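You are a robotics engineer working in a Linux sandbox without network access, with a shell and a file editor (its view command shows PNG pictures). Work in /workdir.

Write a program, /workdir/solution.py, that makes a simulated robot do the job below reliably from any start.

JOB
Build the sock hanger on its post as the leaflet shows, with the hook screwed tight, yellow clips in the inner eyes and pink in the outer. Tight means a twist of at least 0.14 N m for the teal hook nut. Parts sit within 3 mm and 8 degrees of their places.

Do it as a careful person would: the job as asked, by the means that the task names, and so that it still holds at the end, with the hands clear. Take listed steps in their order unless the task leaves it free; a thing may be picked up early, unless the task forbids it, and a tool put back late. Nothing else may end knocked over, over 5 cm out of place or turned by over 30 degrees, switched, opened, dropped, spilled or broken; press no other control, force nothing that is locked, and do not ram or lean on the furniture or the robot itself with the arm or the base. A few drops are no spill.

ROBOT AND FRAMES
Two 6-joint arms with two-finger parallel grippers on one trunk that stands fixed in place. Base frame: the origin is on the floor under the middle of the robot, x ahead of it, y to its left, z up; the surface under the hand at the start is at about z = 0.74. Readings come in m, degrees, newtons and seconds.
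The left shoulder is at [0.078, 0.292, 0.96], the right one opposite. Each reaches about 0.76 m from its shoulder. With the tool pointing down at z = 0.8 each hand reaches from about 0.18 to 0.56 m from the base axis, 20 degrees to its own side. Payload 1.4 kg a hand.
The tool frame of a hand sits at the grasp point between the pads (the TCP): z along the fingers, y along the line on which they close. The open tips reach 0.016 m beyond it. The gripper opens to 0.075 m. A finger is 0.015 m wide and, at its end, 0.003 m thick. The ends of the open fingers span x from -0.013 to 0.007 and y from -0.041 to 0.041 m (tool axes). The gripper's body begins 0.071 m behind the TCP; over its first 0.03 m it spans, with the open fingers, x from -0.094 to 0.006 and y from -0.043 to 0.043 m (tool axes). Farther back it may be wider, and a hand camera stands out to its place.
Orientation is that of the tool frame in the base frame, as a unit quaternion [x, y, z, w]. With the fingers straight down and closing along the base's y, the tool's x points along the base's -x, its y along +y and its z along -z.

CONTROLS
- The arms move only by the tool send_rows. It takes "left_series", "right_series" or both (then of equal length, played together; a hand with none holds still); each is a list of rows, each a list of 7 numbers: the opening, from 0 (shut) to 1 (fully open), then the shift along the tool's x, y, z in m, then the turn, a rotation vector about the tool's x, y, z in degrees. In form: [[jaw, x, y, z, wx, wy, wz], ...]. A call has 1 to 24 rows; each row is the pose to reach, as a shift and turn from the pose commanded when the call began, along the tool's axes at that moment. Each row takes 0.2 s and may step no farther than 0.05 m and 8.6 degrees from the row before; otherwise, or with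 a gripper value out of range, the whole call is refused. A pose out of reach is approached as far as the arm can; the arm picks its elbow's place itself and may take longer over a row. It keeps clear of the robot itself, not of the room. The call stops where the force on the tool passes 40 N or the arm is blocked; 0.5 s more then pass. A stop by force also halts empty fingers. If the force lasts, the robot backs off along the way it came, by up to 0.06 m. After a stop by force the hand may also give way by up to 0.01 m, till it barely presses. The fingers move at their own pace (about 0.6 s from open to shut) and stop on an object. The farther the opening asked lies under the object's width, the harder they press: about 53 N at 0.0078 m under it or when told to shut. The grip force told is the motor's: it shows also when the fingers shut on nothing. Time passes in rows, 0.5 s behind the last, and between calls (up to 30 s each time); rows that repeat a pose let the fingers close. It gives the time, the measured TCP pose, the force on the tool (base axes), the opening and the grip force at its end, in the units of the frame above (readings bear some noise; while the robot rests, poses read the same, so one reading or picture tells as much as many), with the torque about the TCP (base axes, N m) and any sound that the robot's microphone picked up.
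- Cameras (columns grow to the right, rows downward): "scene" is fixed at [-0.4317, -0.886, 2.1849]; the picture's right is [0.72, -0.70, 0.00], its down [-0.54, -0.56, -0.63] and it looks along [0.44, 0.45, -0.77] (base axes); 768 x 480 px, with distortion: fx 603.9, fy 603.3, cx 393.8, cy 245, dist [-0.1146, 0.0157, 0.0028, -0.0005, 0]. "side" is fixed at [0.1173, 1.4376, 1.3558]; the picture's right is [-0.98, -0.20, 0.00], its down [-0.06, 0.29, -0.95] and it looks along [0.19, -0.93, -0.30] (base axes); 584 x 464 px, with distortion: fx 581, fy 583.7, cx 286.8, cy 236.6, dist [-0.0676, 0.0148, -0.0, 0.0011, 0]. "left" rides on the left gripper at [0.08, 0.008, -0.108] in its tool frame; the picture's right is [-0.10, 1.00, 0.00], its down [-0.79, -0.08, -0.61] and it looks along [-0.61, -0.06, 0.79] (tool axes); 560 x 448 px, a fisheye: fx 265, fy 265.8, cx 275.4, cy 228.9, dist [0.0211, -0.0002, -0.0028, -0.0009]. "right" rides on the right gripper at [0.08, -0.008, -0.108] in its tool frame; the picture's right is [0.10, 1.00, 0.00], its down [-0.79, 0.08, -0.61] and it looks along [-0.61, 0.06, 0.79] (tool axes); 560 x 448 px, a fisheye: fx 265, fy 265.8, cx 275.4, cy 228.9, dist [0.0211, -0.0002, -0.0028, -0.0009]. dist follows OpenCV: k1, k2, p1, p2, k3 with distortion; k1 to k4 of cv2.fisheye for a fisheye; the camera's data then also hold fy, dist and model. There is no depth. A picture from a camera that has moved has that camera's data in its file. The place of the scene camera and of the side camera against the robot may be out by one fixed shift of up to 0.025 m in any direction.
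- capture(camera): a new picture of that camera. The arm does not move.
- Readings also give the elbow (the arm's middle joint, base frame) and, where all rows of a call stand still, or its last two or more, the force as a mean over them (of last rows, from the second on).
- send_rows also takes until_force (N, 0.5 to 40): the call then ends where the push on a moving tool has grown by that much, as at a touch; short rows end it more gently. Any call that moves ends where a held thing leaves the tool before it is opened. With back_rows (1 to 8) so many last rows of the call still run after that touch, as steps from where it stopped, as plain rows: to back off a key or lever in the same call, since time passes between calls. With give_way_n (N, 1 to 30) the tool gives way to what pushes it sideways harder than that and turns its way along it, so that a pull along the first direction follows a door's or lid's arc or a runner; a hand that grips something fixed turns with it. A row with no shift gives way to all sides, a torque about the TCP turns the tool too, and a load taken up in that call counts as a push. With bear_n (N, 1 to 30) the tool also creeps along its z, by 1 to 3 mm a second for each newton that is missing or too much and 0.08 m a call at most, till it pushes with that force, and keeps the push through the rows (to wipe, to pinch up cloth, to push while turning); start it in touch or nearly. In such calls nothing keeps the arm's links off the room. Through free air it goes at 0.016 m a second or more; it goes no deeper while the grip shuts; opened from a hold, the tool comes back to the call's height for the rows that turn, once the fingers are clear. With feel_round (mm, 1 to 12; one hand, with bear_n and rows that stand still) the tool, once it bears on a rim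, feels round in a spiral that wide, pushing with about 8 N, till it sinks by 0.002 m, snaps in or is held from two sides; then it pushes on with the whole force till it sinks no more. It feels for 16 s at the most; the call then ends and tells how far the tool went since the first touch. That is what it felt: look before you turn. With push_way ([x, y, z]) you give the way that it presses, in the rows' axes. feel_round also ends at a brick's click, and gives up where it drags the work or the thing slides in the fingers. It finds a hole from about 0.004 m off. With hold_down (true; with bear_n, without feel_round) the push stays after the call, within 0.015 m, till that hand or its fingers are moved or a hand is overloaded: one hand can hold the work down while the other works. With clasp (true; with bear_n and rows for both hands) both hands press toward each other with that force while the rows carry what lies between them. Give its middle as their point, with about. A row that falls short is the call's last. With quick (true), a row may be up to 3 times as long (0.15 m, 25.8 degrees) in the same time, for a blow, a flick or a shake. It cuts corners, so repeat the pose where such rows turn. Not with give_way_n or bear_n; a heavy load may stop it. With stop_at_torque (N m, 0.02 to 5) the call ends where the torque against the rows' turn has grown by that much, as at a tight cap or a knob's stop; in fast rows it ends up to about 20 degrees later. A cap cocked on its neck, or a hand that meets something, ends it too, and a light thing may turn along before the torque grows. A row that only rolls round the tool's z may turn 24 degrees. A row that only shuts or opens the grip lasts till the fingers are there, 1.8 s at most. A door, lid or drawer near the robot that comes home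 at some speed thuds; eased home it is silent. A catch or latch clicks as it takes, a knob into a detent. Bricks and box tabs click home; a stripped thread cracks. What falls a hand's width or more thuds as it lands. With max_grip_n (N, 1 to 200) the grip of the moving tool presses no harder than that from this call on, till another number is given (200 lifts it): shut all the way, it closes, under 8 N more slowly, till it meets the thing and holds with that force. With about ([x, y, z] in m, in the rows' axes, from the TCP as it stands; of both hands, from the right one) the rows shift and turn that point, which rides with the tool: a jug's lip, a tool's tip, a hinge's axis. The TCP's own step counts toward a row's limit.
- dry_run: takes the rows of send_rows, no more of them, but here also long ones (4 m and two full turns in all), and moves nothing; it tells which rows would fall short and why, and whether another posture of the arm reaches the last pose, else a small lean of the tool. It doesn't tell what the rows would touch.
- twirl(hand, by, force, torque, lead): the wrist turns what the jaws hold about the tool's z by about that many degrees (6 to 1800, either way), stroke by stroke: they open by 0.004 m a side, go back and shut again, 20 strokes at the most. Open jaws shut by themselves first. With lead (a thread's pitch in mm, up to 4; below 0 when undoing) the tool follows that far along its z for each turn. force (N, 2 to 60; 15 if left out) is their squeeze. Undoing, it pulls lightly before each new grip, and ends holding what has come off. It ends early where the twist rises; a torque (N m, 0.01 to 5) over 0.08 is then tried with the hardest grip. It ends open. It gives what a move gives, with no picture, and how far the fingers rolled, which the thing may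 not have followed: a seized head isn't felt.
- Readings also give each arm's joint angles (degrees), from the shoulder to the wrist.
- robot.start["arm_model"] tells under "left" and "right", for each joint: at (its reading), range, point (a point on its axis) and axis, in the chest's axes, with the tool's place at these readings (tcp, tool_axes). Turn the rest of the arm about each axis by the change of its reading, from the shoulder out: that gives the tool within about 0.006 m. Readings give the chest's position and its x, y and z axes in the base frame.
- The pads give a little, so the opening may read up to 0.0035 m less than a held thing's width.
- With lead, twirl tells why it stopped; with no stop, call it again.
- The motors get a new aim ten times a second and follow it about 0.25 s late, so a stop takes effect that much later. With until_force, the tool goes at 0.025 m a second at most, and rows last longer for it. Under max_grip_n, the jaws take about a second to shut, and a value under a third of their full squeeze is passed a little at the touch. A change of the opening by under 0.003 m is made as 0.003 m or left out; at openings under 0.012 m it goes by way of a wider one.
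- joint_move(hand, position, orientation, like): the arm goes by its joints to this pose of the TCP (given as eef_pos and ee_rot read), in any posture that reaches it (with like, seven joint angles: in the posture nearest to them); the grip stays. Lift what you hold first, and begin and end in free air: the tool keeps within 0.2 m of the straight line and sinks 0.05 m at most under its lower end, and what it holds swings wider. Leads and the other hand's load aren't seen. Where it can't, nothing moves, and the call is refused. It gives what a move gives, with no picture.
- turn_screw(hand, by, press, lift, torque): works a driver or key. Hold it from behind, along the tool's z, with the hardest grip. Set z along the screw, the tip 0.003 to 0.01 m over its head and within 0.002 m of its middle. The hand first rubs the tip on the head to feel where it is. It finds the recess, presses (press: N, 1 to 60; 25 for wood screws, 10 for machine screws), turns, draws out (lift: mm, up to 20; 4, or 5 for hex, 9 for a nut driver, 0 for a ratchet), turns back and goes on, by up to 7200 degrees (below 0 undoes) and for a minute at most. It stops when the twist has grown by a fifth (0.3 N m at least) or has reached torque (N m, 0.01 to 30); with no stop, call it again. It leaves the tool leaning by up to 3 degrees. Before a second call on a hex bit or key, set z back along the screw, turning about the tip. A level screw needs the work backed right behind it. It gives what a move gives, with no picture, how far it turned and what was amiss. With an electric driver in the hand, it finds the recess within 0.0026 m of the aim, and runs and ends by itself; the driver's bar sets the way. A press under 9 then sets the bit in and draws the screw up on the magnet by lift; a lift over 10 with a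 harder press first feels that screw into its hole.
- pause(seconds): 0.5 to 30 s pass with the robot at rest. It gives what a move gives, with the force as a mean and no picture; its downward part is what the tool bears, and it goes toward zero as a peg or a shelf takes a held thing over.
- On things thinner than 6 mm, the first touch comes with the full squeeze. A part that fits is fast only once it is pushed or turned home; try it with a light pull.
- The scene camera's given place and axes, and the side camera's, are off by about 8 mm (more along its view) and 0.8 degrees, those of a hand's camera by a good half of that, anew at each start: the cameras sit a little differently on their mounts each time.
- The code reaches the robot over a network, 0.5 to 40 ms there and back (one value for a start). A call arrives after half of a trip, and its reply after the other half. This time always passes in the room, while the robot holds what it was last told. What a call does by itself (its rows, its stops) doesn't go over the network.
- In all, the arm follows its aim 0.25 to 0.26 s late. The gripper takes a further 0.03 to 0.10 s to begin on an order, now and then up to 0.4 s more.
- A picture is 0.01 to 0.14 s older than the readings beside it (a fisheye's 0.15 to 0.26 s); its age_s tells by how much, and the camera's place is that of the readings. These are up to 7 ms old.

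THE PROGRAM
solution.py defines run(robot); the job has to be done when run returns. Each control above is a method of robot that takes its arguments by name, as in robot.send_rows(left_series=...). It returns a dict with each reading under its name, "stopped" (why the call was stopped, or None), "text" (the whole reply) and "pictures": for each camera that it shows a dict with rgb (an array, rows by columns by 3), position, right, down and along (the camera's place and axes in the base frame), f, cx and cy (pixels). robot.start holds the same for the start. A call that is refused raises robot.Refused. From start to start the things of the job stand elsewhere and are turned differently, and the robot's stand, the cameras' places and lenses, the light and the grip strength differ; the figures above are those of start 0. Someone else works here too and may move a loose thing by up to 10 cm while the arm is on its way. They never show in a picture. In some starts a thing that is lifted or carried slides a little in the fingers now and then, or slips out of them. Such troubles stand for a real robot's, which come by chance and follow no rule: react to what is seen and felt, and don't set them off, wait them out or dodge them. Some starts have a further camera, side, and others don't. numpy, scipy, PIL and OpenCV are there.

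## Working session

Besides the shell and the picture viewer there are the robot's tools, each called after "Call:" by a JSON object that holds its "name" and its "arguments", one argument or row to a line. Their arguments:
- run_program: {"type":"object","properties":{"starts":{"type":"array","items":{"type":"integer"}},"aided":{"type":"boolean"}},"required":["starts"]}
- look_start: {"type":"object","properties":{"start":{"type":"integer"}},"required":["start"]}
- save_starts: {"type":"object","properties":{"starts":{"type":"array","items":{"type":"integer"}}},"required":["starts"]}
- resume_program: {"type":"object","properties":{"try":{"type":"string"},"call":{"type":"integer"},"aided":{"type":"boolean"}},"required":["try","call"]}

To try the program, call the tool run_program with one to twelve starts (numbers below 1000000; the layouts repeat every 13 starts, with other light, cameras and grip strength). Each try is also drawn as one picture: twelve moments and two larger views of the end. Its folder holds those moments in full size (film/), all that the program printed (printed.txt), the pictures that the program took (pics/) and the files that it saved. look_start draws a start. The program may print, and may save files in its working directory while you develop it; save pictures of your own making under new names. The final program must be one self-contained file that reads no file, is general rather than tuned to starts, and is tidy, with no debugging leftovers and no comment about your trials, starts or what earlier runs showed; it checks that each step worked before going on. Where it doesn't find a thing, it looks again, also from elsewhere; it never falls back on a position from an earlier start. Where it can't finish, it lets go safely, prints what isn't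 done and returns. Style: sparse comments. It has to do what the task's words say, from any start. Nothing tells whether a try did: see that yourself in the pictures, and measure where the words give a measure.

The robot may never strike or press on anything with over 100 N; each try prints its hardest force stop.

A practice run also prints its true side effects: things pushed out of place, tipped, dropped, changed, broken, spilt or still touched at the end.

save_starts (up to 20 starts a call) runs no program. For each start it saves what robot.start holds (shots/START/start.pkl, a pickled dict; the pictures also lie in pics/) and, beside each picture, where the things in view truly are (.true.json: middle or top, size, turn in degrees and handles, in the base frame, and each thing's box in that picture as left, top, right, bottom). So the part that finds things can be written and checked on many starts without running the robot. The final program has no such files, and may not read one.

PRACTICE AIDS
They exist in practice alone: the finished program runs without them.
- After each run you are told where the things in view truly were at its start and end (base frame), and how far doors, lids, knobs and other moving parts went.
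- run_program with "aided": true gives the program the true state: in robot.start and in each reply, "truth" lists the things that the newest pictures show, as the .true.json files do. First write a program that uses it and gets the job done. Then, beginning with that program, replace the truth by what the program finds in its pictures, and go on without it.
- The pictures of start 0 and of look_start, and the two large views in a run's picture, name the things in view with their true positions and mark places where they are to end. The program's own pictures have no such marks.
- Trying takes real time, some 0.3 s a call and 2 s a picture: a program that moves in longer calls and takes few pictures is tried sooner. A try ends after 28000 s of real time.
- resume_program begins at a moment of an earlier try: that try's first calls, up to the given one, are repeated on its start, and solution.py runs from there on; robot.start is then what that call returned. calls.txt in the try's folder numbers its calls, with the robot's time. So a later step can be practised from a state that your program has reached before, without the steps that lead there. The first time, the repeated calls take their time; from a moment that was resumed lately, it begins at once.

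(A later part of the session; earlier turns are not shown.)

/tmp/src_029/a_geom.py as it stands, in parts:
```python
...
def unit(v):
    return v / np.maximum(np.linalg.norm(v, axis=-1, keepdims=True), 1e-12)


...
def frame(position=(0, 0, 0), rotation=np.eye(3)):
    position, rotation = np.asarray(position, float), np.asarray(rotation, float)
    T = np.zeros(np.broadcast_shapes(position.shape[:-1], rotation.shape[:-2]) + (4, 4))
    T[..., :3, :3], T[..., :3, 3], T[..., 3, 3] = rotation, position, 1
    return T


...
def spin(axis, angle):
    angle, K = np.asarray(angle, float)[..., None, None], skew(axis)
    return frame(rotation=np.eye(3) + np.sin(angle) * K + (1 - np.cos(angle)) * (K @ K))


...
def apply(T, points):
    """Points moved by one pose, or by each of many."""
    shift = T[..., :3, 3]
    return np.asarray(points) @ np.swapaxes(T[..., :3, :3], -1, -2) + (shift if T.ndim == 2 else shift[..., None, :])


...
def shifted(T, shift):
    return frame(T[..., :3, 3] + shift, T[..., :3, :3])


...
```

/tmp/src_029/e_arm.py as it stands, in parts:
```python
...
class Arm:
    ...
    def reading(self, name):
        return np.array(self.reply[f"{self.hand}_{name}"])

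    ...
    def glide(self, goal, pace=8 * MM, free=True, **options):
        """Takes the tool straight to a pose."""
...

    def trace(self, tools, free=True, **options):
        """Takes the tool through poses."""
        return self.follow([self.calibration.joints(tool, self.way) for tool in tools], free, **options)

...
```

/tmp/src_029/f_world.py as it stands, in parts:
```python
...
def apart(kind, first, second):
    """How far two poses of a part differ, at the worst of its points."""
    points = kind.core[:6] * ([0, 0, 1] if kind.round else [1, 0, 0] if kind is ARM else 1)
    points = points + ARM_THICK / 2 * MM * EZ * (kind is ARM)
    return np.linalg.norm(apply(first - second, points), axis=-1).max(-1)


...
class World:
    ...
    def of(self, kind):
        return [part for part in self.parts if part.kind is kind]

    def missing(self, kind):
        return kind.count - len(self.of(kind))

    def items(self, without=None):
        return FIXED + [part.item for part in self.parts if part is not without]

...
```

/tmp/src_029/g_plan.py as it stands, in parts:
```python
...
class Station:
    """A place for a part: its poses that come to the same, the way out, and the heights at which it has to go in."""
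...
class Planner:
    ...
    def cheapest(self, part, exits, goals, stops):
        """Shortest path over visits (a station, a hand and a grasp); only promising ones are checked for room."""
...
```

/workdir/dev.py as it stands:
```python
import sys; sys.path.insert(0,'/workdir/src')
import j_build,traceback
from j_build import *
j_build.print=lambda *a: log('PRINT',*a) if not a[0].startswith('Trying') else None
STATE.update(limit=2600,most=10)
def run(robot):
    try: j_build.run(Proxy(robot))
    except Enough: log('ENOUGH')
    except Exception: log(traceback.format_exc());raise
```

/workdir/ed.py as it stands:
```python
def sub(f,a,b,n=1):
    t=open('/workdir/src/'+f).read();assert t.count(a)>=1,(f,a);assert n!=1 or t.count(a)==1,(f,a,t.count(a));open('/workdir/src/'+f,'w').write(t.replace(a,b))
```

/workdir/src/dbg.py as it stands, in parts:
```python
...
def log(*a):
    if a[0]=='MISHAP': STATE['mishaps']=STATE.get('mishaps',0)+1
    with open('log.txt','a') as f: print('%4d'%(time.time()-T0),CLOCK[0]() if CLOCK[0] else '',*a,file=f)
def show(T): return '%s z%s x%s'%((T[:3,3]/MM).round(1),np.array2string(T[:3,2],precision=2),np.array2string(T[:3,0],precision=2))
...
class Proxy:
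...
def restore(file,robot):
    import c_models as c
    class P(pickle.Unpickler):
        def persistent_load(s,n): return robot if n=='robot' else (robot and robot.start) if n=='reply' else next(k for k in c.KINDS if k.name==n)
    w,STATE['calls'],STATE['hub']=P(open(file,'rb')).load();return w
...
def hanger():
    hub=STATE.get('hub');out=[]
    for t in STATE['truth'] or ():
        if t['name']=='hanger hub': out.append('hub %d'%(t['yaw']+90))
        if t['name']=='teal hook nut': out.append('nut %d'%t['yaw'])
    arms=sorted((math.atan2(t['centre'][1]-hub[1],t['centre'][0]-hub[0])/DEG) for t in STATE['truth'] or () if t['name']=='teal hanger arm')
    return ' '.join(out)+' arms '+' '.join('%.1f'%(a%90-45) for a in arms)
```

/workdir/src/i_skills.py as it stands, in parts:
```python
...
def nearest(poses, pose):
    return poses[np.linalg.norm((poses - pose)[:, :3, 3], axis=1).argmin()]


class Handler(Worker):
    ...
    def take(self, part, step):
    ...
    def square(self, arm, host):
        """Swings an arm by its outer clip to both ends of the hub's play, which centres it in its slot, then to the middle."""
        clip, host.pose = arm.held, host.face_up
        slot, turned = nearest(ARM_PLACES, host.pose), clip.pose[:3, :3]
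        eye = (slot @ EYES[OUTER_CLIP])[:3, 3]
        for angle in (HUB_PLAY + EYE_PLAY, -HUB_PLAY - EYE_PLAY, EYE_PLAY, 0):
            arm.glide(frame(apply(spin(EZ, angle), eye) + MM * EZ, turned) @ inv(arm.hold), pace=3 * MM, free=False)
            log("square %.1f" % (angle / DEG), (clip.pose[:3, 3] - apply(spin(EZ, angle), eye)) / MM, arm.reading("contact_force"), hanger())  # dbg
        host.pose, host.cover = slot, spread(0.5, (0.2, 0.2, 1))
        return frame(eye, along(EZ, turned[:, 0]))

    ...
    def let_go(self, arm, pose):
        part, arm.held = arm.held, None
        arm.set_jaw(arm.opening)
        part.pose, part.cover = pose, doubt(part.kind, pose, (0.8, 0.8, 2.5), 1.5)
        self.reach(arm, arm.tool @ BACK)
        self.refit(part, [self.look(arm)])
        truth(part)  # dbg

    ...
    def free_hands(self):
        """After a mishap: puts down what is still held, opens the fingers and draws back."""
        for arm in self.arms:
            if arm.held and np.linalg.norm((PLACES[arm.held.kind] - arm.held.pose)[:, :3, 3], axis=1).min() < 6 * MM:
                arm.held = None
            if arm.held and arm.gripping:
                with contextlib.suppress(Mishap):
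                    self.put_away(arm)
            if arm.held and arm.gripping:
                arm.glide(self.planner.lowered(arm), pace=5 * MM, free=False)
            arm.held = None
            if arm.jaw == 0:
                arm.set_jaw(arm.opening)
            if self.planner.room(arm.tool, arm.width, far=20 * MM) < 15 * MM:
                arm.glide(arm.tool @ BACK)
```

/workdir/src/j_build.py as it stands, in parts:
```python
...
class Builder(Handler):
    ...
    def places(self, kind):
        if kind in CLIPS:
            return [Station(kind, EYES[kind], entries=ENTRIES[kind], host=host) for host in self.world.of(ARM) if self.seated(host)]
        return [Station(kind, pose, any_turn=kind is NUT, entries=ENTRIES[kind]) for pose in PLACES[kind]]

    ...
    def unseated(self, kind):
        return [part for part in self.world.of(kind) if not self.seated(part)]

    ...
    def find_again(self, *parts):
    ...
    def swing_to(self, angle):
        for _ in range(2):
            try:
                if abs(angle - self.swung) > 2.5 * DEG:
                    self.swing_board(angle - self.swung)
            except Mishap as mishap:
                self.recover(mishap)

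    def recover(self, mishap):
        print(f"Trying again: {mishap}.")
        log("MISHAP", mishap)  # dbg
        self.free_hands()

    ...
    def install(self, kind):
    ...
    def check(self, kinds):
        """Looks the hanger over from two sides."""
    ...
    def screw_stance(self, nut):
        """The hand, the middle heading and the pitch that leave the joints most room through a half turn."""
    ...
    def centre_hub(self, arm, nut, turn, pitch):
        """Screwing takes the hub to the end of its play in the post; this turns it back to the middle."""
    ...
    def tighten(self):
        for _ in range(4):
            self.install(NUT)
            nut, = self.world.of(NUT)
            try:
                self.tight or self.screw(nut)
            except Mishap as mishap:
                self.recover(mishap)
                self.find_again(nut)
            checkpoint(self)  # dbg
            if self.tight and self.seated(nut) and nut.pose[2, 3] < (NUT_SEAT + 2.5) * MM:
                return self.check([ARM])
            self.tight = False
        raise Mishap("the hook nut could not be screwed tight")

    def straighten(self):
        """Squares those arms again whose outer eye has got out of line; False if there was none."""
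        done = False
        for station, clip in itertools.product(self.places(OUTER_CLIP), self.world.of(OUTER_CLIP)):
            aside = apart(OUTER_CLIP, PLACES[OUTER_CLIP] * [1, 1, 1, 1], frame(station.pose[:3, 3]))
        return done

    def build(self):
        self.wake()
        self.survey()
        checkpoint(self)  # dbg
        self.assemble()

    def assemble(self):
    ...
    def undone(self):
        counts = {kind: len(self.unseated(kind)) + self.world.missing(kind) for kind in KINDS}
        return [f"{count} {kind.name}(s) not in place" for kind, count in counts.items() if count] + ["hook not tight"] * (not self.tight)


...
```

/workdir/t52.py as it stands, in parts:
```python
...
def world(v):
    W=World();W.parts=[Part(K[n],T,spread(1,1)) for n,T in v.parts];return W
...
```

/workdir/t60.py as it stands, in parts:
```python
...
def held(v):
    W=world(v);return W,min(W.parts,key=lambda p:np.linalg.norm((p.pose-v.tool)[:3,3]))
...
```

```bash
cd /workdir; python3 - <<'EOF'
from ed import sub
t=open('src/j_build.py').read()
a=t.index('    def straighten(self):');b=t.index('    def build(self):')
t=t[:a]+'''    def crooked(self, limit=2 * MM):
        """The outer eyes that lie too far to the side of their places."""
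        return [eye for eye in self.places(OUTER_CLIP) if abs(inv(nearest(PLACES[OUTER_CLIP], eye.pose)) @ eye.pose)[1, 3] > limit]

    def straighten(self, eye):
        """Grips the clip in an outer eye again to square its arm."""
        clip = min(self.world.of(OUTER_CLIP), key=lambda part: apart(OUTER_CLIP, part.pose, eye.pose))
        step = self.planner.cheapest(clip, [Station(OUTER_CLIP, clip.pose)], [eye], [])
        log("STRAIGHTEN", show(eye.pose), hanger())  # dbg
        try:
            if step:
                self.take(clip, step._replace(way_out=[]))
                self.let_go(step.arm, self.square(step.arm, eye.host))
        except Mishap as mishap:
            self.recover(mishap)
            self.find_again(eye.host, clip)

'''+t[b:]
open('src/j_build.py','w').write(t)
sub('j_build.py','''        for _ in range(2):
            for kind in CLIPS:
                if self.unseated(kind) or self.world.missing(kind):
                    self.install(kind)
            self.swing_to(0)
            self.check(KINDS)
''','''        for _ in range(4):
            for kind in CLIPS:
                if self.unseated(kind) or self.world.missing(kind):
                    self.install(kind)
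            for eye in self.crooked():
                self.straighten(eye)
            self.swing_to(0)
            self.check(KINDS)
            log("FINAL", hanger(), [round((inv(nearest(PLACES[OUTER_CLIP], e.pose)) @ e.pose)[1, 3] / MM, 1) for e in self.places(OUTER_CLIP)])  # dbg
            if not self.undone() and not self.crooked():
                return
''')
sub('j_build.py','''        return [f"{count} {kind.name}(s) not in place" for kind, count in counts.items() if count] + ["hook not tight"] * (not self.tight)
''','''        return ([f"{count} {kind.name}(s) not in place" for kind, count in counts.items() if count]
                + ["hook not tight"] * (not self.tight) + ["an arm out of line"] * bool(self.crooked(3 * MM)))
''')
sub('i_skills.py','''np.linalg.norm((PLACES[arm.held.kind] - arm.held.pose)[:, :3, 3], axis=1).min() < 6 * MM''','''np.linalg.norm((PLACES[arm.held.kind] - arm.held.pose)[:, :3, 3], axis=1).min() < 7 * MM''')
EOF
sed -n 1,200p mock.py | grep -n "def \|truth" | head -30; (OMP_NUM_THREADS=1 timeout 570 python3 mock.py 7 /workdir/dev.py > /tmp/m7.out 2>&1; tail -3 /tmp/m7.out; grep -E "MISHAP|square|centred|FINAL|STRAIGHT|PRINT|Error" /tmp/mock7/log.txt | cut -c1-120 | tail -30)
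```

```text
6:def kinds(): return {k.name:k for k in [ARM,DISC,NUT]+CLIPS}
7:def nominal():
12:    def __init__(s,n,parts=None):
20:    def tool(s,h): return inv(s.B)@forward(h,s.q[h]+s.off[h])
21:    def reply(s,stopped=None):
27:    def shot(s,h):
32:    def capture(s,camera): s.calls+=1;return dict(pictures={camera:s.shot(camera)})
33:    def joint_move(s,hand,position,orientation,like): s.calls+=1;s.cmd[hand]=frame(position,Rotation.from_quat(orientation).as_matrix());return s.reply()
34:    def pause(s,seconds): s.t+=seconds;return s.reply()
35:    def gap(s,pts,skip): return min([sh.distance(apply(inv(T),pts)).min() for sh,T in FIXED+[(p[0].shape,p[1]) for p in s.parts if p is not skip]])
36:    def jaws(s,h,w):
52:    def scatter(s,p):
56:    def send_rows(s,left_series=None,right_series=None,**kw):
MOCK hit -2.1 right [ 98.  90. 850.] pink clip
MOCK hit -2.1 right [ 96.  92. 850.] pink clip
mock: sim 721 s, 534 calls, real 259 s
 141 c303 t446 centred  arms 
 214 c436 t603 square 3.1 [-0.1 -0.   0.9] [0 0 0]  arms 
 214 c437 t604 square -3.1 [-0.2  0.8  1.2] [0 0 0]  arms 
 215 c438 t606 square 0.5 [-1.2  0.2  0.4] [0 0 0]  arms 
 215 c439 t607 square 0.0 [ 0.5 -0.6  1.1] [0 0 0]  arms 
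 228 c464 t639 square 3.1 [-0.5 -0.3  0.5] [0 0 0]  arms 
 228 c465 t641 square -3.1 [ 0.5 -0.2  1.5] [0 0 0]  arms 
 228 c466 t642 square 0.5 [-0.8  0.1 -0.1] [0 0 0]  arms 
 228 c467 t644 square 0.0 [0.2 0.1 0.9] [0 0 0]  arms 
 239 c490 t666 square 3.1 [ 0.2 -0.2  1.7] [0 0 0]  arms 
 239 c491 t668 square -3.1 [-0.2  0.3  1.1] [0 0 0]  arms 
 239 c492 t669 square 0.5 [-0.1 -0.4  1. ] [0 0 0]  arms 
 239 c493 t670 square 0.0 [0.4 0.3 0.9] [0 0 0]  arms 
 250 c516 t693 square 3.1 [ 0.1 -0.5  1.5] [0 0 0]  arms 
 250 c517 t695 square -3.1 [ 0.3 -0.5  1.4] [0 0 0]  arms 
 250 c518 t696 square 0.5 [-0.   0.9  1.4] [0 0 0]  arms 
 250 c519 t698 square 0.0 [0.2 0.1 1.1] [0 0 0]  arms 
 258 c533 t716 FINAL  arms  [np.float64(-1.3), np.float64(-0.3), np.float64(0.3), np.float64(0.2)]
 258 c534 t721 PRINT The sock hanger is built.
```

```bash
cd /workdir; cat > solution.py <<'EOF'
import sys; sys.path.insert(0,'/workdir/src')
import j_build,traceback
from j_build import *
def run(robot):
  try:
    robot=Proxy(robot)
    w=restore('/workdir/runs/030_start180/cp/464.pkl',robot)
    nut,=w.world.of(NUT)
    arm,middle,pitch=w.screw_stance(nut)
    w.centre_hub(arm,nut,-47*DEG,pitch)
    w.check([ARM]);log('square',hanger())
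    w.tidy=w.tighten=lambda:None
    w.install=lambda kind,f=w.install: f(kind) if kind in CLIPS else None
    checkpoint=j_build.checkpoint=lambda w:None
    w.assemble()
    for eye in w.places(OUTER_CLIP)[:2]: w.straighten(eye)
    w.check(KINDS);log('FINAL',hanger(),w.undone(),len(w.crooked()))
  except Exception: log(traceback.format_exc());raise
EOF
```

```text
(no output)
```

Call:
{"name": "resume_program", "arguments": {
  "try": "030_start180",
  "call": 464,
  "aided": true
}}

```text
start 180: the program ran to its end; ended at 1374 s after 464 calls; force stops 0; side effects: none; picture: runs/032_start180/film.png
truly, at the start (base frame, m): teal hanger arm middle [0.4, 0.21, 0.764], turned 0.0 degrees; yellow sock clip middle [0.38, -0.365, 0.794], turned -90.0 degrees; pink sock clip middle [0.409, -0.419, 0.757], turned -107.0 degrees; teal hanger arm middle [0.4, 0.153, 0.764], turned 0.0 degrees; yellow sock clip middle [0.38, -0.473, 0.794], turned -90.0 degrees; pink sock clip middle [0.38, -0.527, 0.794], turned -90.0 degrees; teal hanger arm middle [0.4, 0.096, 0.764], turned 0.0 degrees; yellow sock clip middle [0.49, -0.419, 0.794], turned -90.0 degrees; pink sock clip middle [0.49, -0.365, 0.794], turned -90.0 degrees; teal hanger arm middle [0.4, 0.039, 0.764], turned 0.0 degrees; yellow sock clip middle [0.49, -0.527, 0.794], turned -90.0 degrees; pink sock clip middle [0.49, -0.473, 0.794], turned -90.0 degrees; white clamp disc middle [0.54, 0.075, 0.761], turned -90.0 degrees; teal hook nut middle [0.621, 0.208, 0.752], turned -13.0 degrees; hanger hub middle [0.475, -0.16, 0.82], turned -90.0 degrees; brown work board middle [0.455, -0.16, 0.778], turned -90.0 degrees
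truly, at the end (base frame, m): teal hanger arm middle [0.418, -0.104, 0.822], turned 135.0 degrees; yellow sock clip middle [0.422, -0.212, 0.804], turned -44.0 degrees; pink sock clip middle [0.379, -0.065, 0.804], turned 124.0 degrees; teal hanger arm middle [0.418, -0.216, 0.822], turned -135.0 degrees; yellow sock clip middle [0.422, -0.107, 0.804], turned 137.0 degrees; pink sock clip middle [0.379, -0.254, 0.804], turned 33.0 degrees; teal hanger arm middle [0.531, -0.104, 0.822], turned 45.0 degrees; yellow sock clip middle [0.527, -0.213, 0.804], turned 161.0 degrees; pink sock clip middle [0.571, -0.065, 0.804], turned 9.0 degrees; teal hanger arm middle [0.531, -0.217, 0.822], turned -46.0 degrees; yellow sock clip middle [0.528, -0.108, 0.804], turned 44.0 degrees; pink sock clip middle [0.57, -0.256, 0.804], turned -137.0 degrees; white clamp disc middle [0.475, -0.16, 0.831], turned -126.0 degrees; teal hook nut middle [0.475, -0.16, 0.875], turned 141.0 degrees; hanger hub middle [0.475, -0.16, 0.82], turned -89.0 degrees; brown work board middle [0.455, -0.16, 0.778], turned -90.0 degrees
Trying again: the yellow clip did not go in.
```

```bash
cd /workdir; grep -E "MISHAP|square|centred|FINAL|STRAIGHT|PRINT|Error|STOPPED|SLID" runs/032_start180/log.txt | sed -E 's/^ *[0-9]+ //; s/ +/ /g; s/np.float64//g' | cut -c1-140
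```

```text
c469 t764 centred nut 140 hub 0 arms -1.5 -2.5 -1.5 0.5
c478 t777 square nut 140 hub 0 arms -1.5 -2.5 -1.5 0.5
c552 t878 MISHAP the yellow clip did not go in
c670 t1031 square 3.1 [2.7 3.1 1.9] [ 2. 2.2 -0.8] nut 140 hub 1 arms -1.0 -2.5 -1.0 0.5
c671 t1032 square -3.1 [-4.6 -3.6 1.1] [-0.5 -0.9 0.1] nut 139 hub 0 arms -1.0 -2.5 -1.5 -0.5
c672 t1034 square 0.5 [0.3 1.7 2.2] [4.7 3.3 1.2] nut 139 hub 0 arms -1.0 -2.5 -1.5 -0.5
c673 t1035 square 0.0 [0.2 0.2 0.7] [ 1.4 1.5 -0.8] nut 139 hub 0 arms -1.0 -2.5 -1.5 -0.5
c698 t1068 square 3.1 [-5. 3.8 1.3] [-1.5 1.1 0.5] nut 140 hub 0 arms -0.5 -2.0 -1.5 0.0
c699 t1070 square -3.1 [ 1.8 -2.3 1.9] [ 2.7 0.3 -0.6] nut 139 hub 0 arms -1.5 -2.5 -2.0 -1.0
c700 t1071 square 0.5 [-2.7 1.3 0.9] [-2.7 0.2 -0.2] nut 139 hub 0 arms -1.5 -2.5 -1.5 -0.5
c701 t1072 square 0.0 [-1. 1.1 0.9] [-0.8 -0.6 0.5] nut 140 hub 0 arms -1.0 -2.5 -1.5 -0.5
c723 t1097 square 3.1 [-6.1 -6.7 0.5] [-4.1 -0.8 -0.3] nut 140 hub 1 arms -0.5 -1.5 -0.5 0.5
c724 t1098 square -3.1 [2.4 1.3 1.1] [4.4 0.5 0.6] nut 140 hub 1 arms -0.5 -1.5 -0.5 0.5
c725 t1099 square 0.5 [-2.1 -3. 0.9] [-5.3 -1.9 -0.5] nut 140 hub 1 arms -0.5 -1.5 -0.5 0.5
c726 t1101 square 0.0 [-1.8 -1.4 0.9] [ 5. 0.4 -0.1] nut 140 hub 1 arms -0.5 -1.5 -0.5 0.5
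c756 t1136 square 3.1 [ 5.1 -5. 1.7] [4.4 2. 0.5] nut 140 hub 0 arms -1.0 -1.5 -1.5 0.0
c757 t1137 square -3.1 [-2.8 2.8 1. ] [-8.6 -3.5 -0.8] nut 140 hub 0 arms -0.5 -2.5 -1.5 0.0
c758 t1139 square 0.5 [ 2. -1.6 0.6] [ 3.2 1.7 -0.5] nut 140 hub 0 arms -1.0 -2.5 -1.5 0.0
c759 t1140 square 0.0 [ 1.2 -0.7 0.1] [ 1.2 -0.4 -0.3] nut 140 hub 0 arms -1.0 -2.5 -1.5 0.0
c769 t1155 STRAIGHTEN [ 91.8 -99.4 828.2] z[-0.03 -0.02 1. ] x[ 0.68 -0.74 0.01] nut 140 hub 0 arms -1.0 -2.5 -1.5 0.0
c783 t1171 square 3.1 [-6. -5.7 0. ] [-5.5 -2.4 0.2] nut 140 hub 1 arms -1.0 -1.0 -0.5 0.5
c784 t1172 square -3.1 [ 2.1 1.6 -0.1] [5.2 0.4 0.2] nut 140 hub 0 arms -1.0 -1.5 -1.5 -0.5
c785 t1174 square 0.5 [-2.6 -2.7 1.3] [-5. -1.1 -1. ] nut 140 hub 0 arms -1.0 -1.5 -1.5 0.0
c786 t1175 square 0.0 [-1.5 -1.8 -0.4] [-3. -0.5 1. ] nut 140 hub 0 arms -1.0 -1.5 -1.5 0.0
c789 t1177 STRAIGHTEN [ 97.8 93.6 827.4] z[ 0. -0.01 1. ] x[0.72 0.69 0. ] nut 140 hub 0 arms -1.0 -1.5 -1.5 0.0
c797 t1185 SLID [ 2.7 -0. 5.3 -0.3 -4.1 0.2] [(11.1), (6.6)]
c798 t1187 square 3.1 [ 5.7 -3.6 0.1] [ 2.6 0.8 -1.4] nut 141 hub 2 arms 0.5 0.0 0.5 1.5
c799 t1189 square -3.1 [-2.3 4.8 -0.1] [-4.9 -2. -1.3] nut 141 hub 2 arms 0.5 -0.5 0.5 1.5
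c800 t1190 square 0.5 [ 1.9 -0.5 -0.1] [4.5 2.7 0.1] nut 141 hub 2 arms 0.5 -0.5 0.5 1.5
c801 t1191 square 0.0 [0.9 0.4 0.4] [3.2 1.5 0.1] nut 141 hub 2 arms 0.5 -0.5 0.5 1.5
c813 t1210 FINAL nut 141 hub 2 arms 0.5 -0.5 0.5 1.5 [(0.8), (1.5), (1.6), (3.3)]
c813 t1210 STRAIGHTEN [-97.9 93.2 826.2] z[-0.06 -0.04 1. ] x[-0.72 0.69 -0.01] nut 141 hub 2 arms 0.5 -0.5 0.5 1.5
c823 t1224 square 3.1 [2. 2. 1.4] [ 2.3 2.1 -0.3] nut 141 hub 2 arms 0.5 -0.5 0.5 1.5
c824 t1226 square -3.1 [-5.3 -4.1 0.6] [-0.8 -1.9 1.4] nut 140 hub 1 arms -1.0 -1.0 -0.5 0.5
c825 t1227 square 0.5 [0.5 0.4 1.8] [ 2.9 3.3 -0.2] nut 140 hub 1 arms -0.5 -1.0 -0.5 0.5
c826 t1228 square 0.0 [-0.2 -0.3 1.5] [-2.8 -2.7 0. ] nut 140 hub 1 arms -0.5 -1.0 -0.5 0.5
c836 t1241 FINAL nut 140 hub 1 arms -0.5 -1.0 -0.5 0.5 [(-2.3), (-0.6), (-0.5), (1.2)]
c836 t1241 STRAIGHTEN [ 93.9 -97.1 826.8] z[-0.01 -0.02 1. ] x[ 0.69 -0.72 -0.01] nut 140 hub 1 arms -0.5 -1.0 -0.5 0.5
c846 t1256 square 3.1 [-5.4 -6.2 0.2] [-5.2 -1.4 0.1] nut 140 hub 1 arms -0.5 -0.5 -0.5 0.5
c847 t1257 square -3.1 [2.2 1.8 0.9] [ 5.6 0.7 -0.9] nut 140 hub 1 arms -1.0 -1.5 -0.5 0.5
c848 t1258 square 0.5 [-2.6 -2.5 -0.1] [-5.1 -0.8 -0.3] nut 140 hub 1 arms -1.0 -1.5 -0.5 0.5
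c849 t1259 square 0.0 [-1.6 -1.5 0.1] [-0.8 -1.3 0.3] nut 140 hub 1 arms -1.0 -1.0 -0.5 0.5
c860 t1277 FINAL nut 140 hub 1 arms -1.0 -1.0 -0.5 0.5 [(-3.0), (-1.2), (-1.1), (0.5)]
c860 t1277 STRAIGHTEN [ 93.2 -97.5 828.1] z[-0.03 -0.02 1. ] x[ 0.69 -0.73 0.01] nut 140 hub 1 arms -1.0 -1.0 -0.5 0.5
c871 t1291 square 3.1 [-5. -5.1 -0.1] [-5.2 -1.8 -0.4] nut 141 hub 1 arms -0.5 -0.5 0.5 0.5
c872 t1293 square -3.1 [2.9 2.2 1.5] [ 6. 0.6 -0.5] nut 140 hub 1 arms 0.0 -1.0 -0.5 0.0
c873 t1294 square 0.5 [-2.1 -2.1 0. ] [-6.4 -1.1 -0.6] nut 140 hub 1 arms -0.5 -1.0 -0.5 0.5
c874 t1295 square 0.0 [-1. -0.6 2. ] [-1.2 -1.4 -1.1] nut 140 hub 1 arms -0.5 -1.0 -0.5 0.5
c885 t1310 FINAL nut 140 hub 1 arms -0.5 -1.0 -0.5 0.5 [(-2.3), (-0.9), (-0.7), (1.3)]
c885 t1310 STRAIGHTEN [ 93.9 -97.1 828.3] z[-0.03 -0.02 1. ] x[ 0.69 -0.72 0.01] nut 140 hub 1 arms -0.5 -1.0 -0.5 0.5
c895 t1323 square 3.1 [-4.4 -4.7 0.4] [ 0.7 -2. 0.2] nut 141 hub 1 arms -0.5 0.0 0.5 0.5
c896 t1325 square -3.1 [ 2.7 2.6 -0.1] [ 4.5 1.3 -0.9] nut 140 hub 0 arms -1.5 -1.0 -0.5 0.0
c897 t1326 square 0.5 [-1.8 -1.7 0.3] [-4.8 -1.1 0.8] nut 140 hub 1 arms -1.0 -1.0 -0.5 0.0
c898 t1327 square 0.0 [-1.1 -0.7 -0.3] [ 4.3 -0.2 0. ] nut 140 hub 1 arms -1.0 -1.0 -0.5 0.0
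c901 t1330 STRAIGHTEN [ 96.2 95. 827.4] z[ 0.02 -0.03 1. ] x[0.71 0.7 0. ] nut 140 hub 1 arms -1.0 -1.0 -0.5 0.0
c909 t1338 square 3.1 [ 5. -3. 0.9] [ 5. 1.6 -0.9] nut 141 hub 1 arms -0.5 0.0 0.5 0.5
c910 t1339 square -3.1 [-2.8 4.7 0.3] [-4.7 -0.9 0.4] nut 141 hub 1 arms -0.5 -0.5 -0.5 0.5
c911 t1340 square 0.5 [ 1.6 -0.4 1.2] [ 4.8 2.9 -1.4] nut 141 hub 1 arms -0.5 -0.5 -0.0 0.5
c912 t1342 square 0.0 [ 1.2 -0.2 0. ] [ 3.7 1.3 -1.1] nut 141 hub 1 arms -0.5 -0.5 -0.0 0.5
c928 t1374 FINAL nut 141 hub 1 arms -0.5 -0.5 -0.0 0.5 [] 0
```

```bash
cd /workdir; python3 - <<'EOF'
from ed import sub
sub('e_arm.py','''    def trace(self, tools, free=True, **options):''','''    def shove(self, goal):
        """Takes the tool sideways to a pose against a small resistance; the soft joints need an aim beyond it."""
        way, beyond = unit((goal - self.tool)[:3, 3] * [1, 1, 0]), 0.0
        for _ in range(8):
            self.glide(shifted(goal, beyond * way), free=False)
            left = (goal - self.tool)[:3, 3] @ way
            log("   shove %.1f left %.1f" % (beyond / MM, left / MM), (goal - self.tool)[:3, 3] / MM, self.reading("contact_force"), hanger())  # dbg
            beyond += left + 0.7 * MM
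            if left < 0.4 * MM or beyond > 30 * MM:
                break

    def trace(self, tools, free=True, **options):''')
sub('i_skills.py','''        for angle in (HUB_PLAY + EYE_PLAY, -HUB_PLAY - EYE_PLAY, EYE_PLAY, 0):
            arm.glide(frame(apply(spin(EZ, angle), eye) + MM * EZ, turned) @ inv(arm.hold), pace=3 * MM, free=False)
''','''        for angle in (HUB_PLAY + EYE_PLAY, -HUB_PLAY - EYE_PLAY, EYE_PLAY, 0):
            arm.shove(frame(apply(spin(EZ, angle), eye) + MM * EZ, turned) @ inv(arm.hold))
''')
EOF
cat > solution.py <<'EOF'
import sys; sys.path.insert(0,'/workdir/src')
import j_build,traceback
from j_build import *
def run(robot):
  try:
    robot=Proxy(robot)
    w=restore('/workdir/runs/030_start180/cp/464.pkl',robot)
    nut,=w.world.of(NUT)
    arm,middle,pitch=w.screw_stance(nut)
    w.centre_hub(arm,nut,-47*DEG,pitch)
    w.check([ARM]);log('square',hanger())
    checkpoint=j_build.checkpoint=lambda w:None
    w.install(OUTER_CLIP)
    w.check(KINDS[:3]);log('FINAL',hanger(),[round((inv(nearest(PLACES[OUTER_CLIP], e.pose)) @ e.pose)[1, 3] / MM, 1) for e in w.places(OUTER_CLIP)])
  except Exception: log(traceback.format_exc());raise
EOF
./rl.sh 032_start180 "look" | awk '{c=substr($1,2)+0} (c>=512 && c<=553)' | grep -v "cf arm" | cut -c1-110
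```

```text
c513 cf yellow 0.94 62 abs 0.00 [0 0.2 -0.2 0.7 0.3 22.2]
c513 TRUTH [-94 -313 867] yaw -88 tilt 0 m-t [0.1 -0.1 0]
c518 cf yellow 0.94 44 abs 0.00 [0 0 -0.4 0.1 -0.3 20.8]
c518 TRUTH [-54 56 876] yaw 137 tilt 0 m-t [-0.7 -0.3 1.9]
c520 cf yellow 0.89 47 abs 0.00 [0.2 -0.3 -0.2 -0.6 -0.5 22]
c520 TRUTH [-51 54 866] yaw 136 tilt 1 m-t [-1.3 -0.3 1.3]
c520 line 60 [1.2 1 0.7] [-0.2 -0.4] 
c522 cf yellow 0.92 49 abs 0.00 [0.2 -0.2 -0.2 0.1 -0.2 21.1]
c522 TRUTH [-53 53 850] yaw 137 tilt 0 m-t [0 -0.4 1.4]
c522 line 46 [0 0.5 -1.2] [0.4 0.6] 
c524 cf yellow 0.89 25 abs 0.00 [0.5 -0.5 0.3 -1.2 -1 -22.2]
c524 TRUTH [-52 52 815] yaw 137 tilt 1 m-t [-0.3 -1.2 1.4]
c524 line 10 [0.6 -1.4 -0.1] [-1.2 -0.9] 
c527 cf yellow 0.87 26 abs 0.00 [0.5 -0.6 0.3 -1.7 -0.5 -20.5]
c527 TRUTH [-53 52 814] yaw 137 tilt 1 m-t [-0.3 -1 1.5]
c527 line 10 [0 -1.2 -1.1] [-0.1 0.1] 
c530 cf yellow 0.91 29 abs 0.00 [0.1 -0.3 -0.1 -0.9 0 5.1]
c530 TRUTH [-53 53 817] yaw 137 tilt 1 m-t [-0.5 -0.8 0.5]
c530 line 10 [-0.2 -0.3 0.9] [0.7 0.5] 
c532 cf yellow 0.90 28 abs 0.00 [0.4 -0.5 0.3 -1.4 -0.8 -13.6]
c532 TRUTH [-53 53 804] yaw 137 tilt 0 m-t [0.1 -1.6 1.5]
c532 seat [0 -0.7 1.5 -0.5 -0.6 0] [0.3 -0.8 1.8]
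c535 cf yellow 1.00 29 abs 0.00 [0.3 -0.7 0.6 0.6 -0.6 -22.3]
c535 TRUTH [-52 52 804] yaw 137 tilt 0 m-t [-0.7 -0.3 0.6]
c535 STEP yellow [15 -259.1 817] z[0 0 1] right at [14 -261 838] tilt 0 head -120 c7.0 [50.9 -55.2 827] z[-0.0
c540 cf yellow 1.00 24 abs 0.00 [0.6 0.6 -0.6 -0.2 -0.1 4.9]
c542 cf yellow 1.00 31 abs 0.00 [0.2 0.1 0 0 0.1 -7.9]
c544 grip 20.3 of 21.2 miss [0.9 0.4 -0.9]
c546 cf yellow 0.95 54 abs 0.00 [0 0.1 1.6 0.6 -0.3 11.7]
c546 TRUTH [15 -259 866] yaw -90 tilt 0 m-t [0.5 0.5 -0.9]
c549 cf yellow 1.00 57 abs 0.00 [0.1 0.2 1.8 0 -0.6 16.1]
c549 TRUTH [53 -56 877] yaw -70 tilt 2 m-t [-0.7 -0.2 -0.5]
c551 cf yellow 0.95 52 abs 0.03 [0.2 0.7 2.3 5.5 -1.3 8.4]
c551 cf yellow 0.89 49 abs 0.03 [0.2 1.8 8.3 7.4 -1.6 7.4]
c551 TRUTH [51 -55 866] yaw -70 tilt 2 m-t [0.2 2.2 0.1]
c551 line 60 [0.8 5.9 -0.1] [6.1 -1.3] 
c552 MISHAP the yellow did not go in
```

Call:
{"name": "resume_program", "arguments": {
  "try": "030_start180",
  "call": 464,
  "aided": true
}}

```text
start 180: the program ran to its end; ended at 975 s after 164 calls; force stops 0; side effects: none; picture: runs/033_start180/film.png
truly, at the start (base frame, m): teal hanger arm middle [0.4, 0.21, 0.764], turned 0.0 degrees; yellow sock clip middle [0.38, -0.365, 0.794], turned -90.0 degrees; pink sock clip middle [0.409, -0.419, 0.757], turned -107.0 degrees; teal hanger arm middle [0.4, 0.153, 0.764], turned 0.0 degrees; yellow sock clip middle [0.38, -0.473, 0.794], turned -90.0 degrees; pink sock clip middle [0.38, -0.527, 0.794], turned -90.0 degrees; teal hanger arm middle [0.4, 0.096, 0.764], turned 0.0 degrees; yellow sock clip middle [0.49, -0.419, 0.794], turned -90.0 degrees; pink sock clip middle [0.49, -0.365, 0.794], turned -90.0 degrees; teal hanger arm middle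 [0.4, 0.039, 0.764], turned 0.0 degrees; yellow sock clip middle [0.49, -0.527, 0.794], turned -90.0 degrees; pink sock clip middle [0.49, -0.473, 0.794], turned -90.0 degrees; white clamp disc middle [0.54, 0.075, 0.761], turned -90.0 degrees; teal hook nut middle [0.621, 0.208, 0.752], turned -13.0 degrees; hanger hub middle [0.475, -0.16, 0.82], turned -90.0 degrees; brown work board middle [0.455, -0.16, 0.778], turned -90.0 degrees
truly, at the end (base frame, m): teal hanger arm middle [0.418, -0.104, 0.822], turned 136.0 degrees; yellow sock clip middle [0.38, -0.365, 0.794], turned -90.0 degrees; pink sock clip middle [0.381, -0.257, 0.804], turned -171.0 degrees; teal hanger arm middle [0.419, -0.217, 0.822], turned -134.0 degrees; yellow sock clip middle [0.38, -0.473, 0.794], turned -88.0 degrees; pink sock clip middle [0.379, -0.066, 0.804], turned -48.0 degrees; teal hanger arm middle [0.532, -0.104, 0.822], turned 45.0 degrees; yellow sock clip middle [0.49, -0.419, 0.794], turned -90.0 degrees; pink sock clip middle [0.571, -0.065, 0.804], turned 11.0 degrees; teal hanger arm middle [0.532, -0.216, 0.822], turned -45.0 degrees; yellow sock clip middle [0.489, -0.527, 0.794], turned -90.0 degrees; pink sock clip middle [0.571, -0.255, 0.804], turned -163.0 degrees; white clamp disc middle [0.475, -0.16, 0.831], turned -126.0 degrees; teal hook nut middle [0.475, -0.16, 0.875], turned 140.0 degrees; hanger hub middle [0.475, -0.16, 0.82], turned -89.0 degrees; brown work board middle [0.455, -0.16, 0.778], turned -90.0 degrees
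```

```bash
cd /workdir; grep -E "MISHAP|shove|square|centred|FINAL|STRAIGHT|PRINT|Error|STOPPED|SLID|MOVED" runs/033_start180/log.txt | sed -E 's/^ *[0-9]+ c[0-9]+ t[0-9]+ //; s/ +/ /g; s/np.float64//g; s/square (\S+) .*/== \1/' | cut -c1-140
```

```text
centred nut 140 hub 0 arms -1.0 -2.0 -1.5 0.0
== nut
 shove 0.0 left 4.3 [ 3.2 -2.8 0.3] [-0.2 0.9 0.6] nut 142 hub 2 arms 1.0 -0.5 0.5 2.0
 shove 5.0 left 1.3 [ 1.1 -0.7 0.3] [-3.8 1.5 0.3] nut 142 hub 2 arms 1.5 0.0 1.5 2.5
 shove 6.9 left -0.2 [-0.2 0.1 0.3] [-2.7 1.2 -0.9] nut 142 hub 2 arms 2.5 0.0 1.5 2.5
== 3.1
 shove 0.0 left 4.5 [-3.1 3.3 -0.9] [ 2. 0.4 -1. ] nut 139 hub 0 arms -0.5 -2.5 -2.0 -0.5
 shove 5.2 left -1.8 [ 1.4 -1.1 -1.8] [ 1.5 -0.7 -0.6] nut 137 hub -3 arms -3.1 -5.1 -3.5 -2.5
== -3.1
 shove 0.0 left 2.7 [ 2.2 -1.7 -0.5] [-6.2 0.4 0. ] nut 139 hub -1 arms -0.5 -3.0 -2.5 -0.5
 shove 3.4 left -1.0 [-0.4 1.1 0.5] [-2.2 1.2 -0.3] nut 140 hub 0 arms 0.5 -2.0 -1.5 0.5
== 0.5
 shove 0.0 left 0.6 [-0.1 0.7 0.6] [3. 0.2 0.1] nut 140 hub 0 arms 0.5 -2.0 -1.5 0.5
 shove 1.3 left -0.5 [ 0.9 0. -0.1] [ 2.6 -0.4 -0.6] nut 140 hub 0 arms 0.5 -2.5 -1.0 0.5
== 0.0
 shove 0.0 left 1.8 [-0.9 -1.6 0.1] [ 3.8 4. -0.3] nut 141 hub 2 arms 1.5 -0.5 0.5 2.0
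 shove 2.5 left -0.5 [ 0.9 -0.2 -0.2] [ 2.8 3.6 -0.4] nut 142 hub 2 arms 2.0 -0.5 0.5 2.5
== 3.1
 shove 0.0 left 6.8 [5.5 4.1 0.2] [-3.2 -2.2 0.1] nut 140 hub 0 arms 0.0 -1.5 -1.0 0.5
 shove 7.5 left 2.2 [2.3 0.8 0.7] [-4.2 -2.6 0.8] nut 138 hub -1 arms -1.0 -3.5 -2.5 -1.5
 shove 10.5 left -1.4 [-0.3 -1.8 0.5] [-6.4 -3.4 0.2] nut 137 hub -3 arms -2.5 -5.1 -3.5 -3.1
== -3.1
 shove 0.0 left 2.5 [-1.5 -2. 0.5] [ 3.3 1.8 -0.3] nut 139 hub -1 arms -1.0 -3.5 -2.0 -0.5
 shove 3.2 left -1.2 [1.3 0.4 0. ] [ 2.9 2.6 -0.7] nut 140 hub 0 arms 0.5 -2.5 -1.0 0.5
== 0.5
 shove 0.0 left 1.3 [ 1.2 0.6 -0.6] [-3.3 -1.9 0.1] nut 140 hub 0 arms 0.5 -2.5 -1.0 0.5
 shove 2.0 left 0.5 [ 0.8 -0.3 0.3] [-2.6 -2.1 -0.6] nut 140 hub 0 arms 0.5 -2.5 -1.0 0.5
 shove 3.2 left -0.3 [-0.1 -0.3 0.3] [-3.8 -2.6 0.1] nut 140 hub 0 arms 0.5 -2.5 -1.0 0.5
== 0.0
 shove 0.0 left 6.2 [3.9 4.9 0.8] [-6.5 -0.8 -0.2] nut 142 hub 2 arms 2.0 0.0 1.5 2.0
 shove 6.9 left 4.3 [2.7 3.4 0.7] [-4.5 -1.9 0. ] nut 142 hub 2 arms 2.0 0.5 1.5 2.0
 shove 12.0 left 1.8 [0.9 1.6 0.7] [-5.2 -2.5 0.4] nut 142 hub 2 arms 2.0 1.0 1.5 2.5
 shove 14.4 left -0.4 [-0.6 -0. 0.7] [-3.9 -2.5 0.5] nut 142 hub 2 arms 2.5 1.5 1.5 2.5
== 3.1
 shove 0.0 left 3.2 [-2.6 -1.9 0.2] [ 4.6 0.6 -0.6] nut 139 hub 0 arms -0.5 -1.5 -1.5 0.0
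 shove 3.9 left -0.8 [ 0.5 0.7 -0.3] [5.6 1.7 0.9] nut 138 hub -2 arms -2.0 -3.1 -3.1 -1.5
== -3.1
 shove 0.0 left 4.9 [3.3 3.7 1.3] [-5.4 -2. -0.3] nut 138 hub -1 arms -1.5 -2.0 -2.5 -1.5
 shove 5.6 left 0.8 [0.4 0.7 1. ] [-2.8 -1.3 0.3] nut 140 hub 0 arms 0.0 -0.5 -1.0 -0.5
 shove 7.2 left -1.1 [-1. -0.5 0.6] [-5.7 -1.3 0.3] nut 140 hub 0 arms 0.0 0.5 -1.0 0.0
== 0.5
 shove 0.0 left -0.4 [0.3 0.3 0.9] [5.7 0.5 1.2] nut 140 hub 0 arms 0.0 0.0 -1.0 0.0
== 0.0
 shove 0.0 left 4.9 [-3.5 3.5 0.7] [ 4. 1.3 -1. ] nut 141 hub 1 arms 1.5 0.5 0.5 1.5
 shove 5.6 left 1.4 [-1.3 0.7 -0.4] [5.1 1.6 0. ] nut 142 hub 2 arms 2.0 1.5 1.5 2.0
 shove 7.8 left -0.3 [ 0.1 -0.3 -0.2] [ 4.5 2. -0.5] nut 142 hub 2 arms 2.0 2.0 2.0 2.0
== 3.1
 shove 0.0 left 3.4 [ 2.2 -2.7 -1.8] [-4.8 -1.2 -0.4] nut 139 hub -1 arms -1.0 -1.5 -1.5 -1.0
 shove 4.1 left 2.3 [ 1.5 -1.8 -0.9] [-6.9 -1.8 -0.4] nut 139 hub -1 arms -1.0 -1.5 -1.5 -1.0
 shove 7.1 left -0.5 [-0.4 0.3 -0.5] [-5.3 -1.3 -0.2] nut 138 hub -2 arms -2.0 -2.5 -2.5 -2.0
== -3.1
 shove 0.0 left 4.8 [-3.3 3.5 0.2] [ 5.3 2.1 -0.9] nut 138 hub -1 arms -1.5 -2.0 -2.5 -1.5
 shove 5.5 left -1.9 [ 1.2 -1.4 -1. ] [ 5.3 2.3 -0.3] nut 141 hub 1 arms 0.5 1.0 0.5 0.5
== 0.5
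 shove 0.0 left 1.4 [ 0.8 -1.1 -1.1] [-5.1 -2. -0.7] nut 141 hub 1 arms 1.0 1.0 0.5 0.5
 shove 2.1 left 0.6 [ 0.4 -0.5 -1.6] [-5. -1. -0.3] nut 141 hub 1 arms 1.0 0.5 0.5 0.5
 shove 3.4 left -0.8 [-0.6 0.5 -1.7] [-3. -0.2 0.7] nut 140 hub 1 arms 0.5 0.5 -0.5 0.5
== 0.0
FINAL nut 140 hub 1 arms 0.5 0.5 -0.5 0.5 [(0.7), (0.0), (2.5), (1.9)]
```

```bash
cd /workdir; ls; wc -l src/*.py; cat build.py; cat dev.py
```

```text
ba.py
build.py
cal.pkl
dev.py
dims.json
dims.py
ed.py
final.py
finger.json
finger2.json
layouts
lg.sh
log.txt
ml.sh
mock.py
mont.py
mounts.pkl
mv.py
pics
poses4.pkl
replay.py
rl.sh
runs
shots
solution.py
src
start0
t1.py
t10.py
t11.py
t12.py
t13.py
t14.py
t15.py
t16.py
t17.py
t18.py
t19.py
t2.py
t20.py
t21.py
t22.py
t23.py
t24.py
t25.py
t26.py
t27.py
t28.py
t29.py
t3.py
t30.py
t31.py
t32.py
t33.py
t34.py
t35.py
t36.py
t37.py
t38.py
t39.py
t4.py
t40.py
t41.py
t42.py
t43.py
t44.py
t45.py
t46.py
t47.py
t48.py
t49.py
t5.py
t50.py
t51.py
t52.py
t53.py
t54.py
t55.py
t56.py
t57.py
t58.py
t59.py
t5h.py
t6.py
t60.py
t61.py
t62.py
t63.py
t64.py
t65.py
t66.py
t67.py
t68.py
t69.py
t7.py
t70.py
t71.py
t72.py
t73.py
t74.py
t8.py
t9.py
u.py
v
vc.py
vw.py
   184 src/a_geom.py
   162 src/b_solids.py
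   136 src/c_models.py
   268 src/d_view.py
    65 src/dbg.py
   211 src/e_arm.py
   258 src/f_world.py
   474 src/g_plan.py
   146 src/h_job.py
   231 src/i_skills.py
   288 src/j_build.py
  2423 total
import glob,re
out=[]
for f in sorted(glob.glob('/workdir/src/[a-z]_*.py')):
    t=''.join(l for l in open(f) if not re.match(r'from \w+ import \*',l) and not l.rstrip().endswith('# dbg'))
    out.append(t.strip('\n'))
head='"""Builds the sock hanger: arms, disc and hook nut on the hub, then the clips in the eyes."""\n\n'
open('/workdir/final.py','w').write(head+'\n\n\n'.join(out)+'\n')
import sys; sys.path.insert(0,'/workdir/src')
import j_build,traceback
from j_build import *
j_build.print=lambda *a: log('PRINT',*a) if not a[0].startswith('Trying') else None
STATE.update(limit=2600,most=10)
def run(robot):
    try: j_build.run(Proxy(robot))
    except Enough: log('ENOUGH')
    except Exception: log(traceback.format_exc());raise
```

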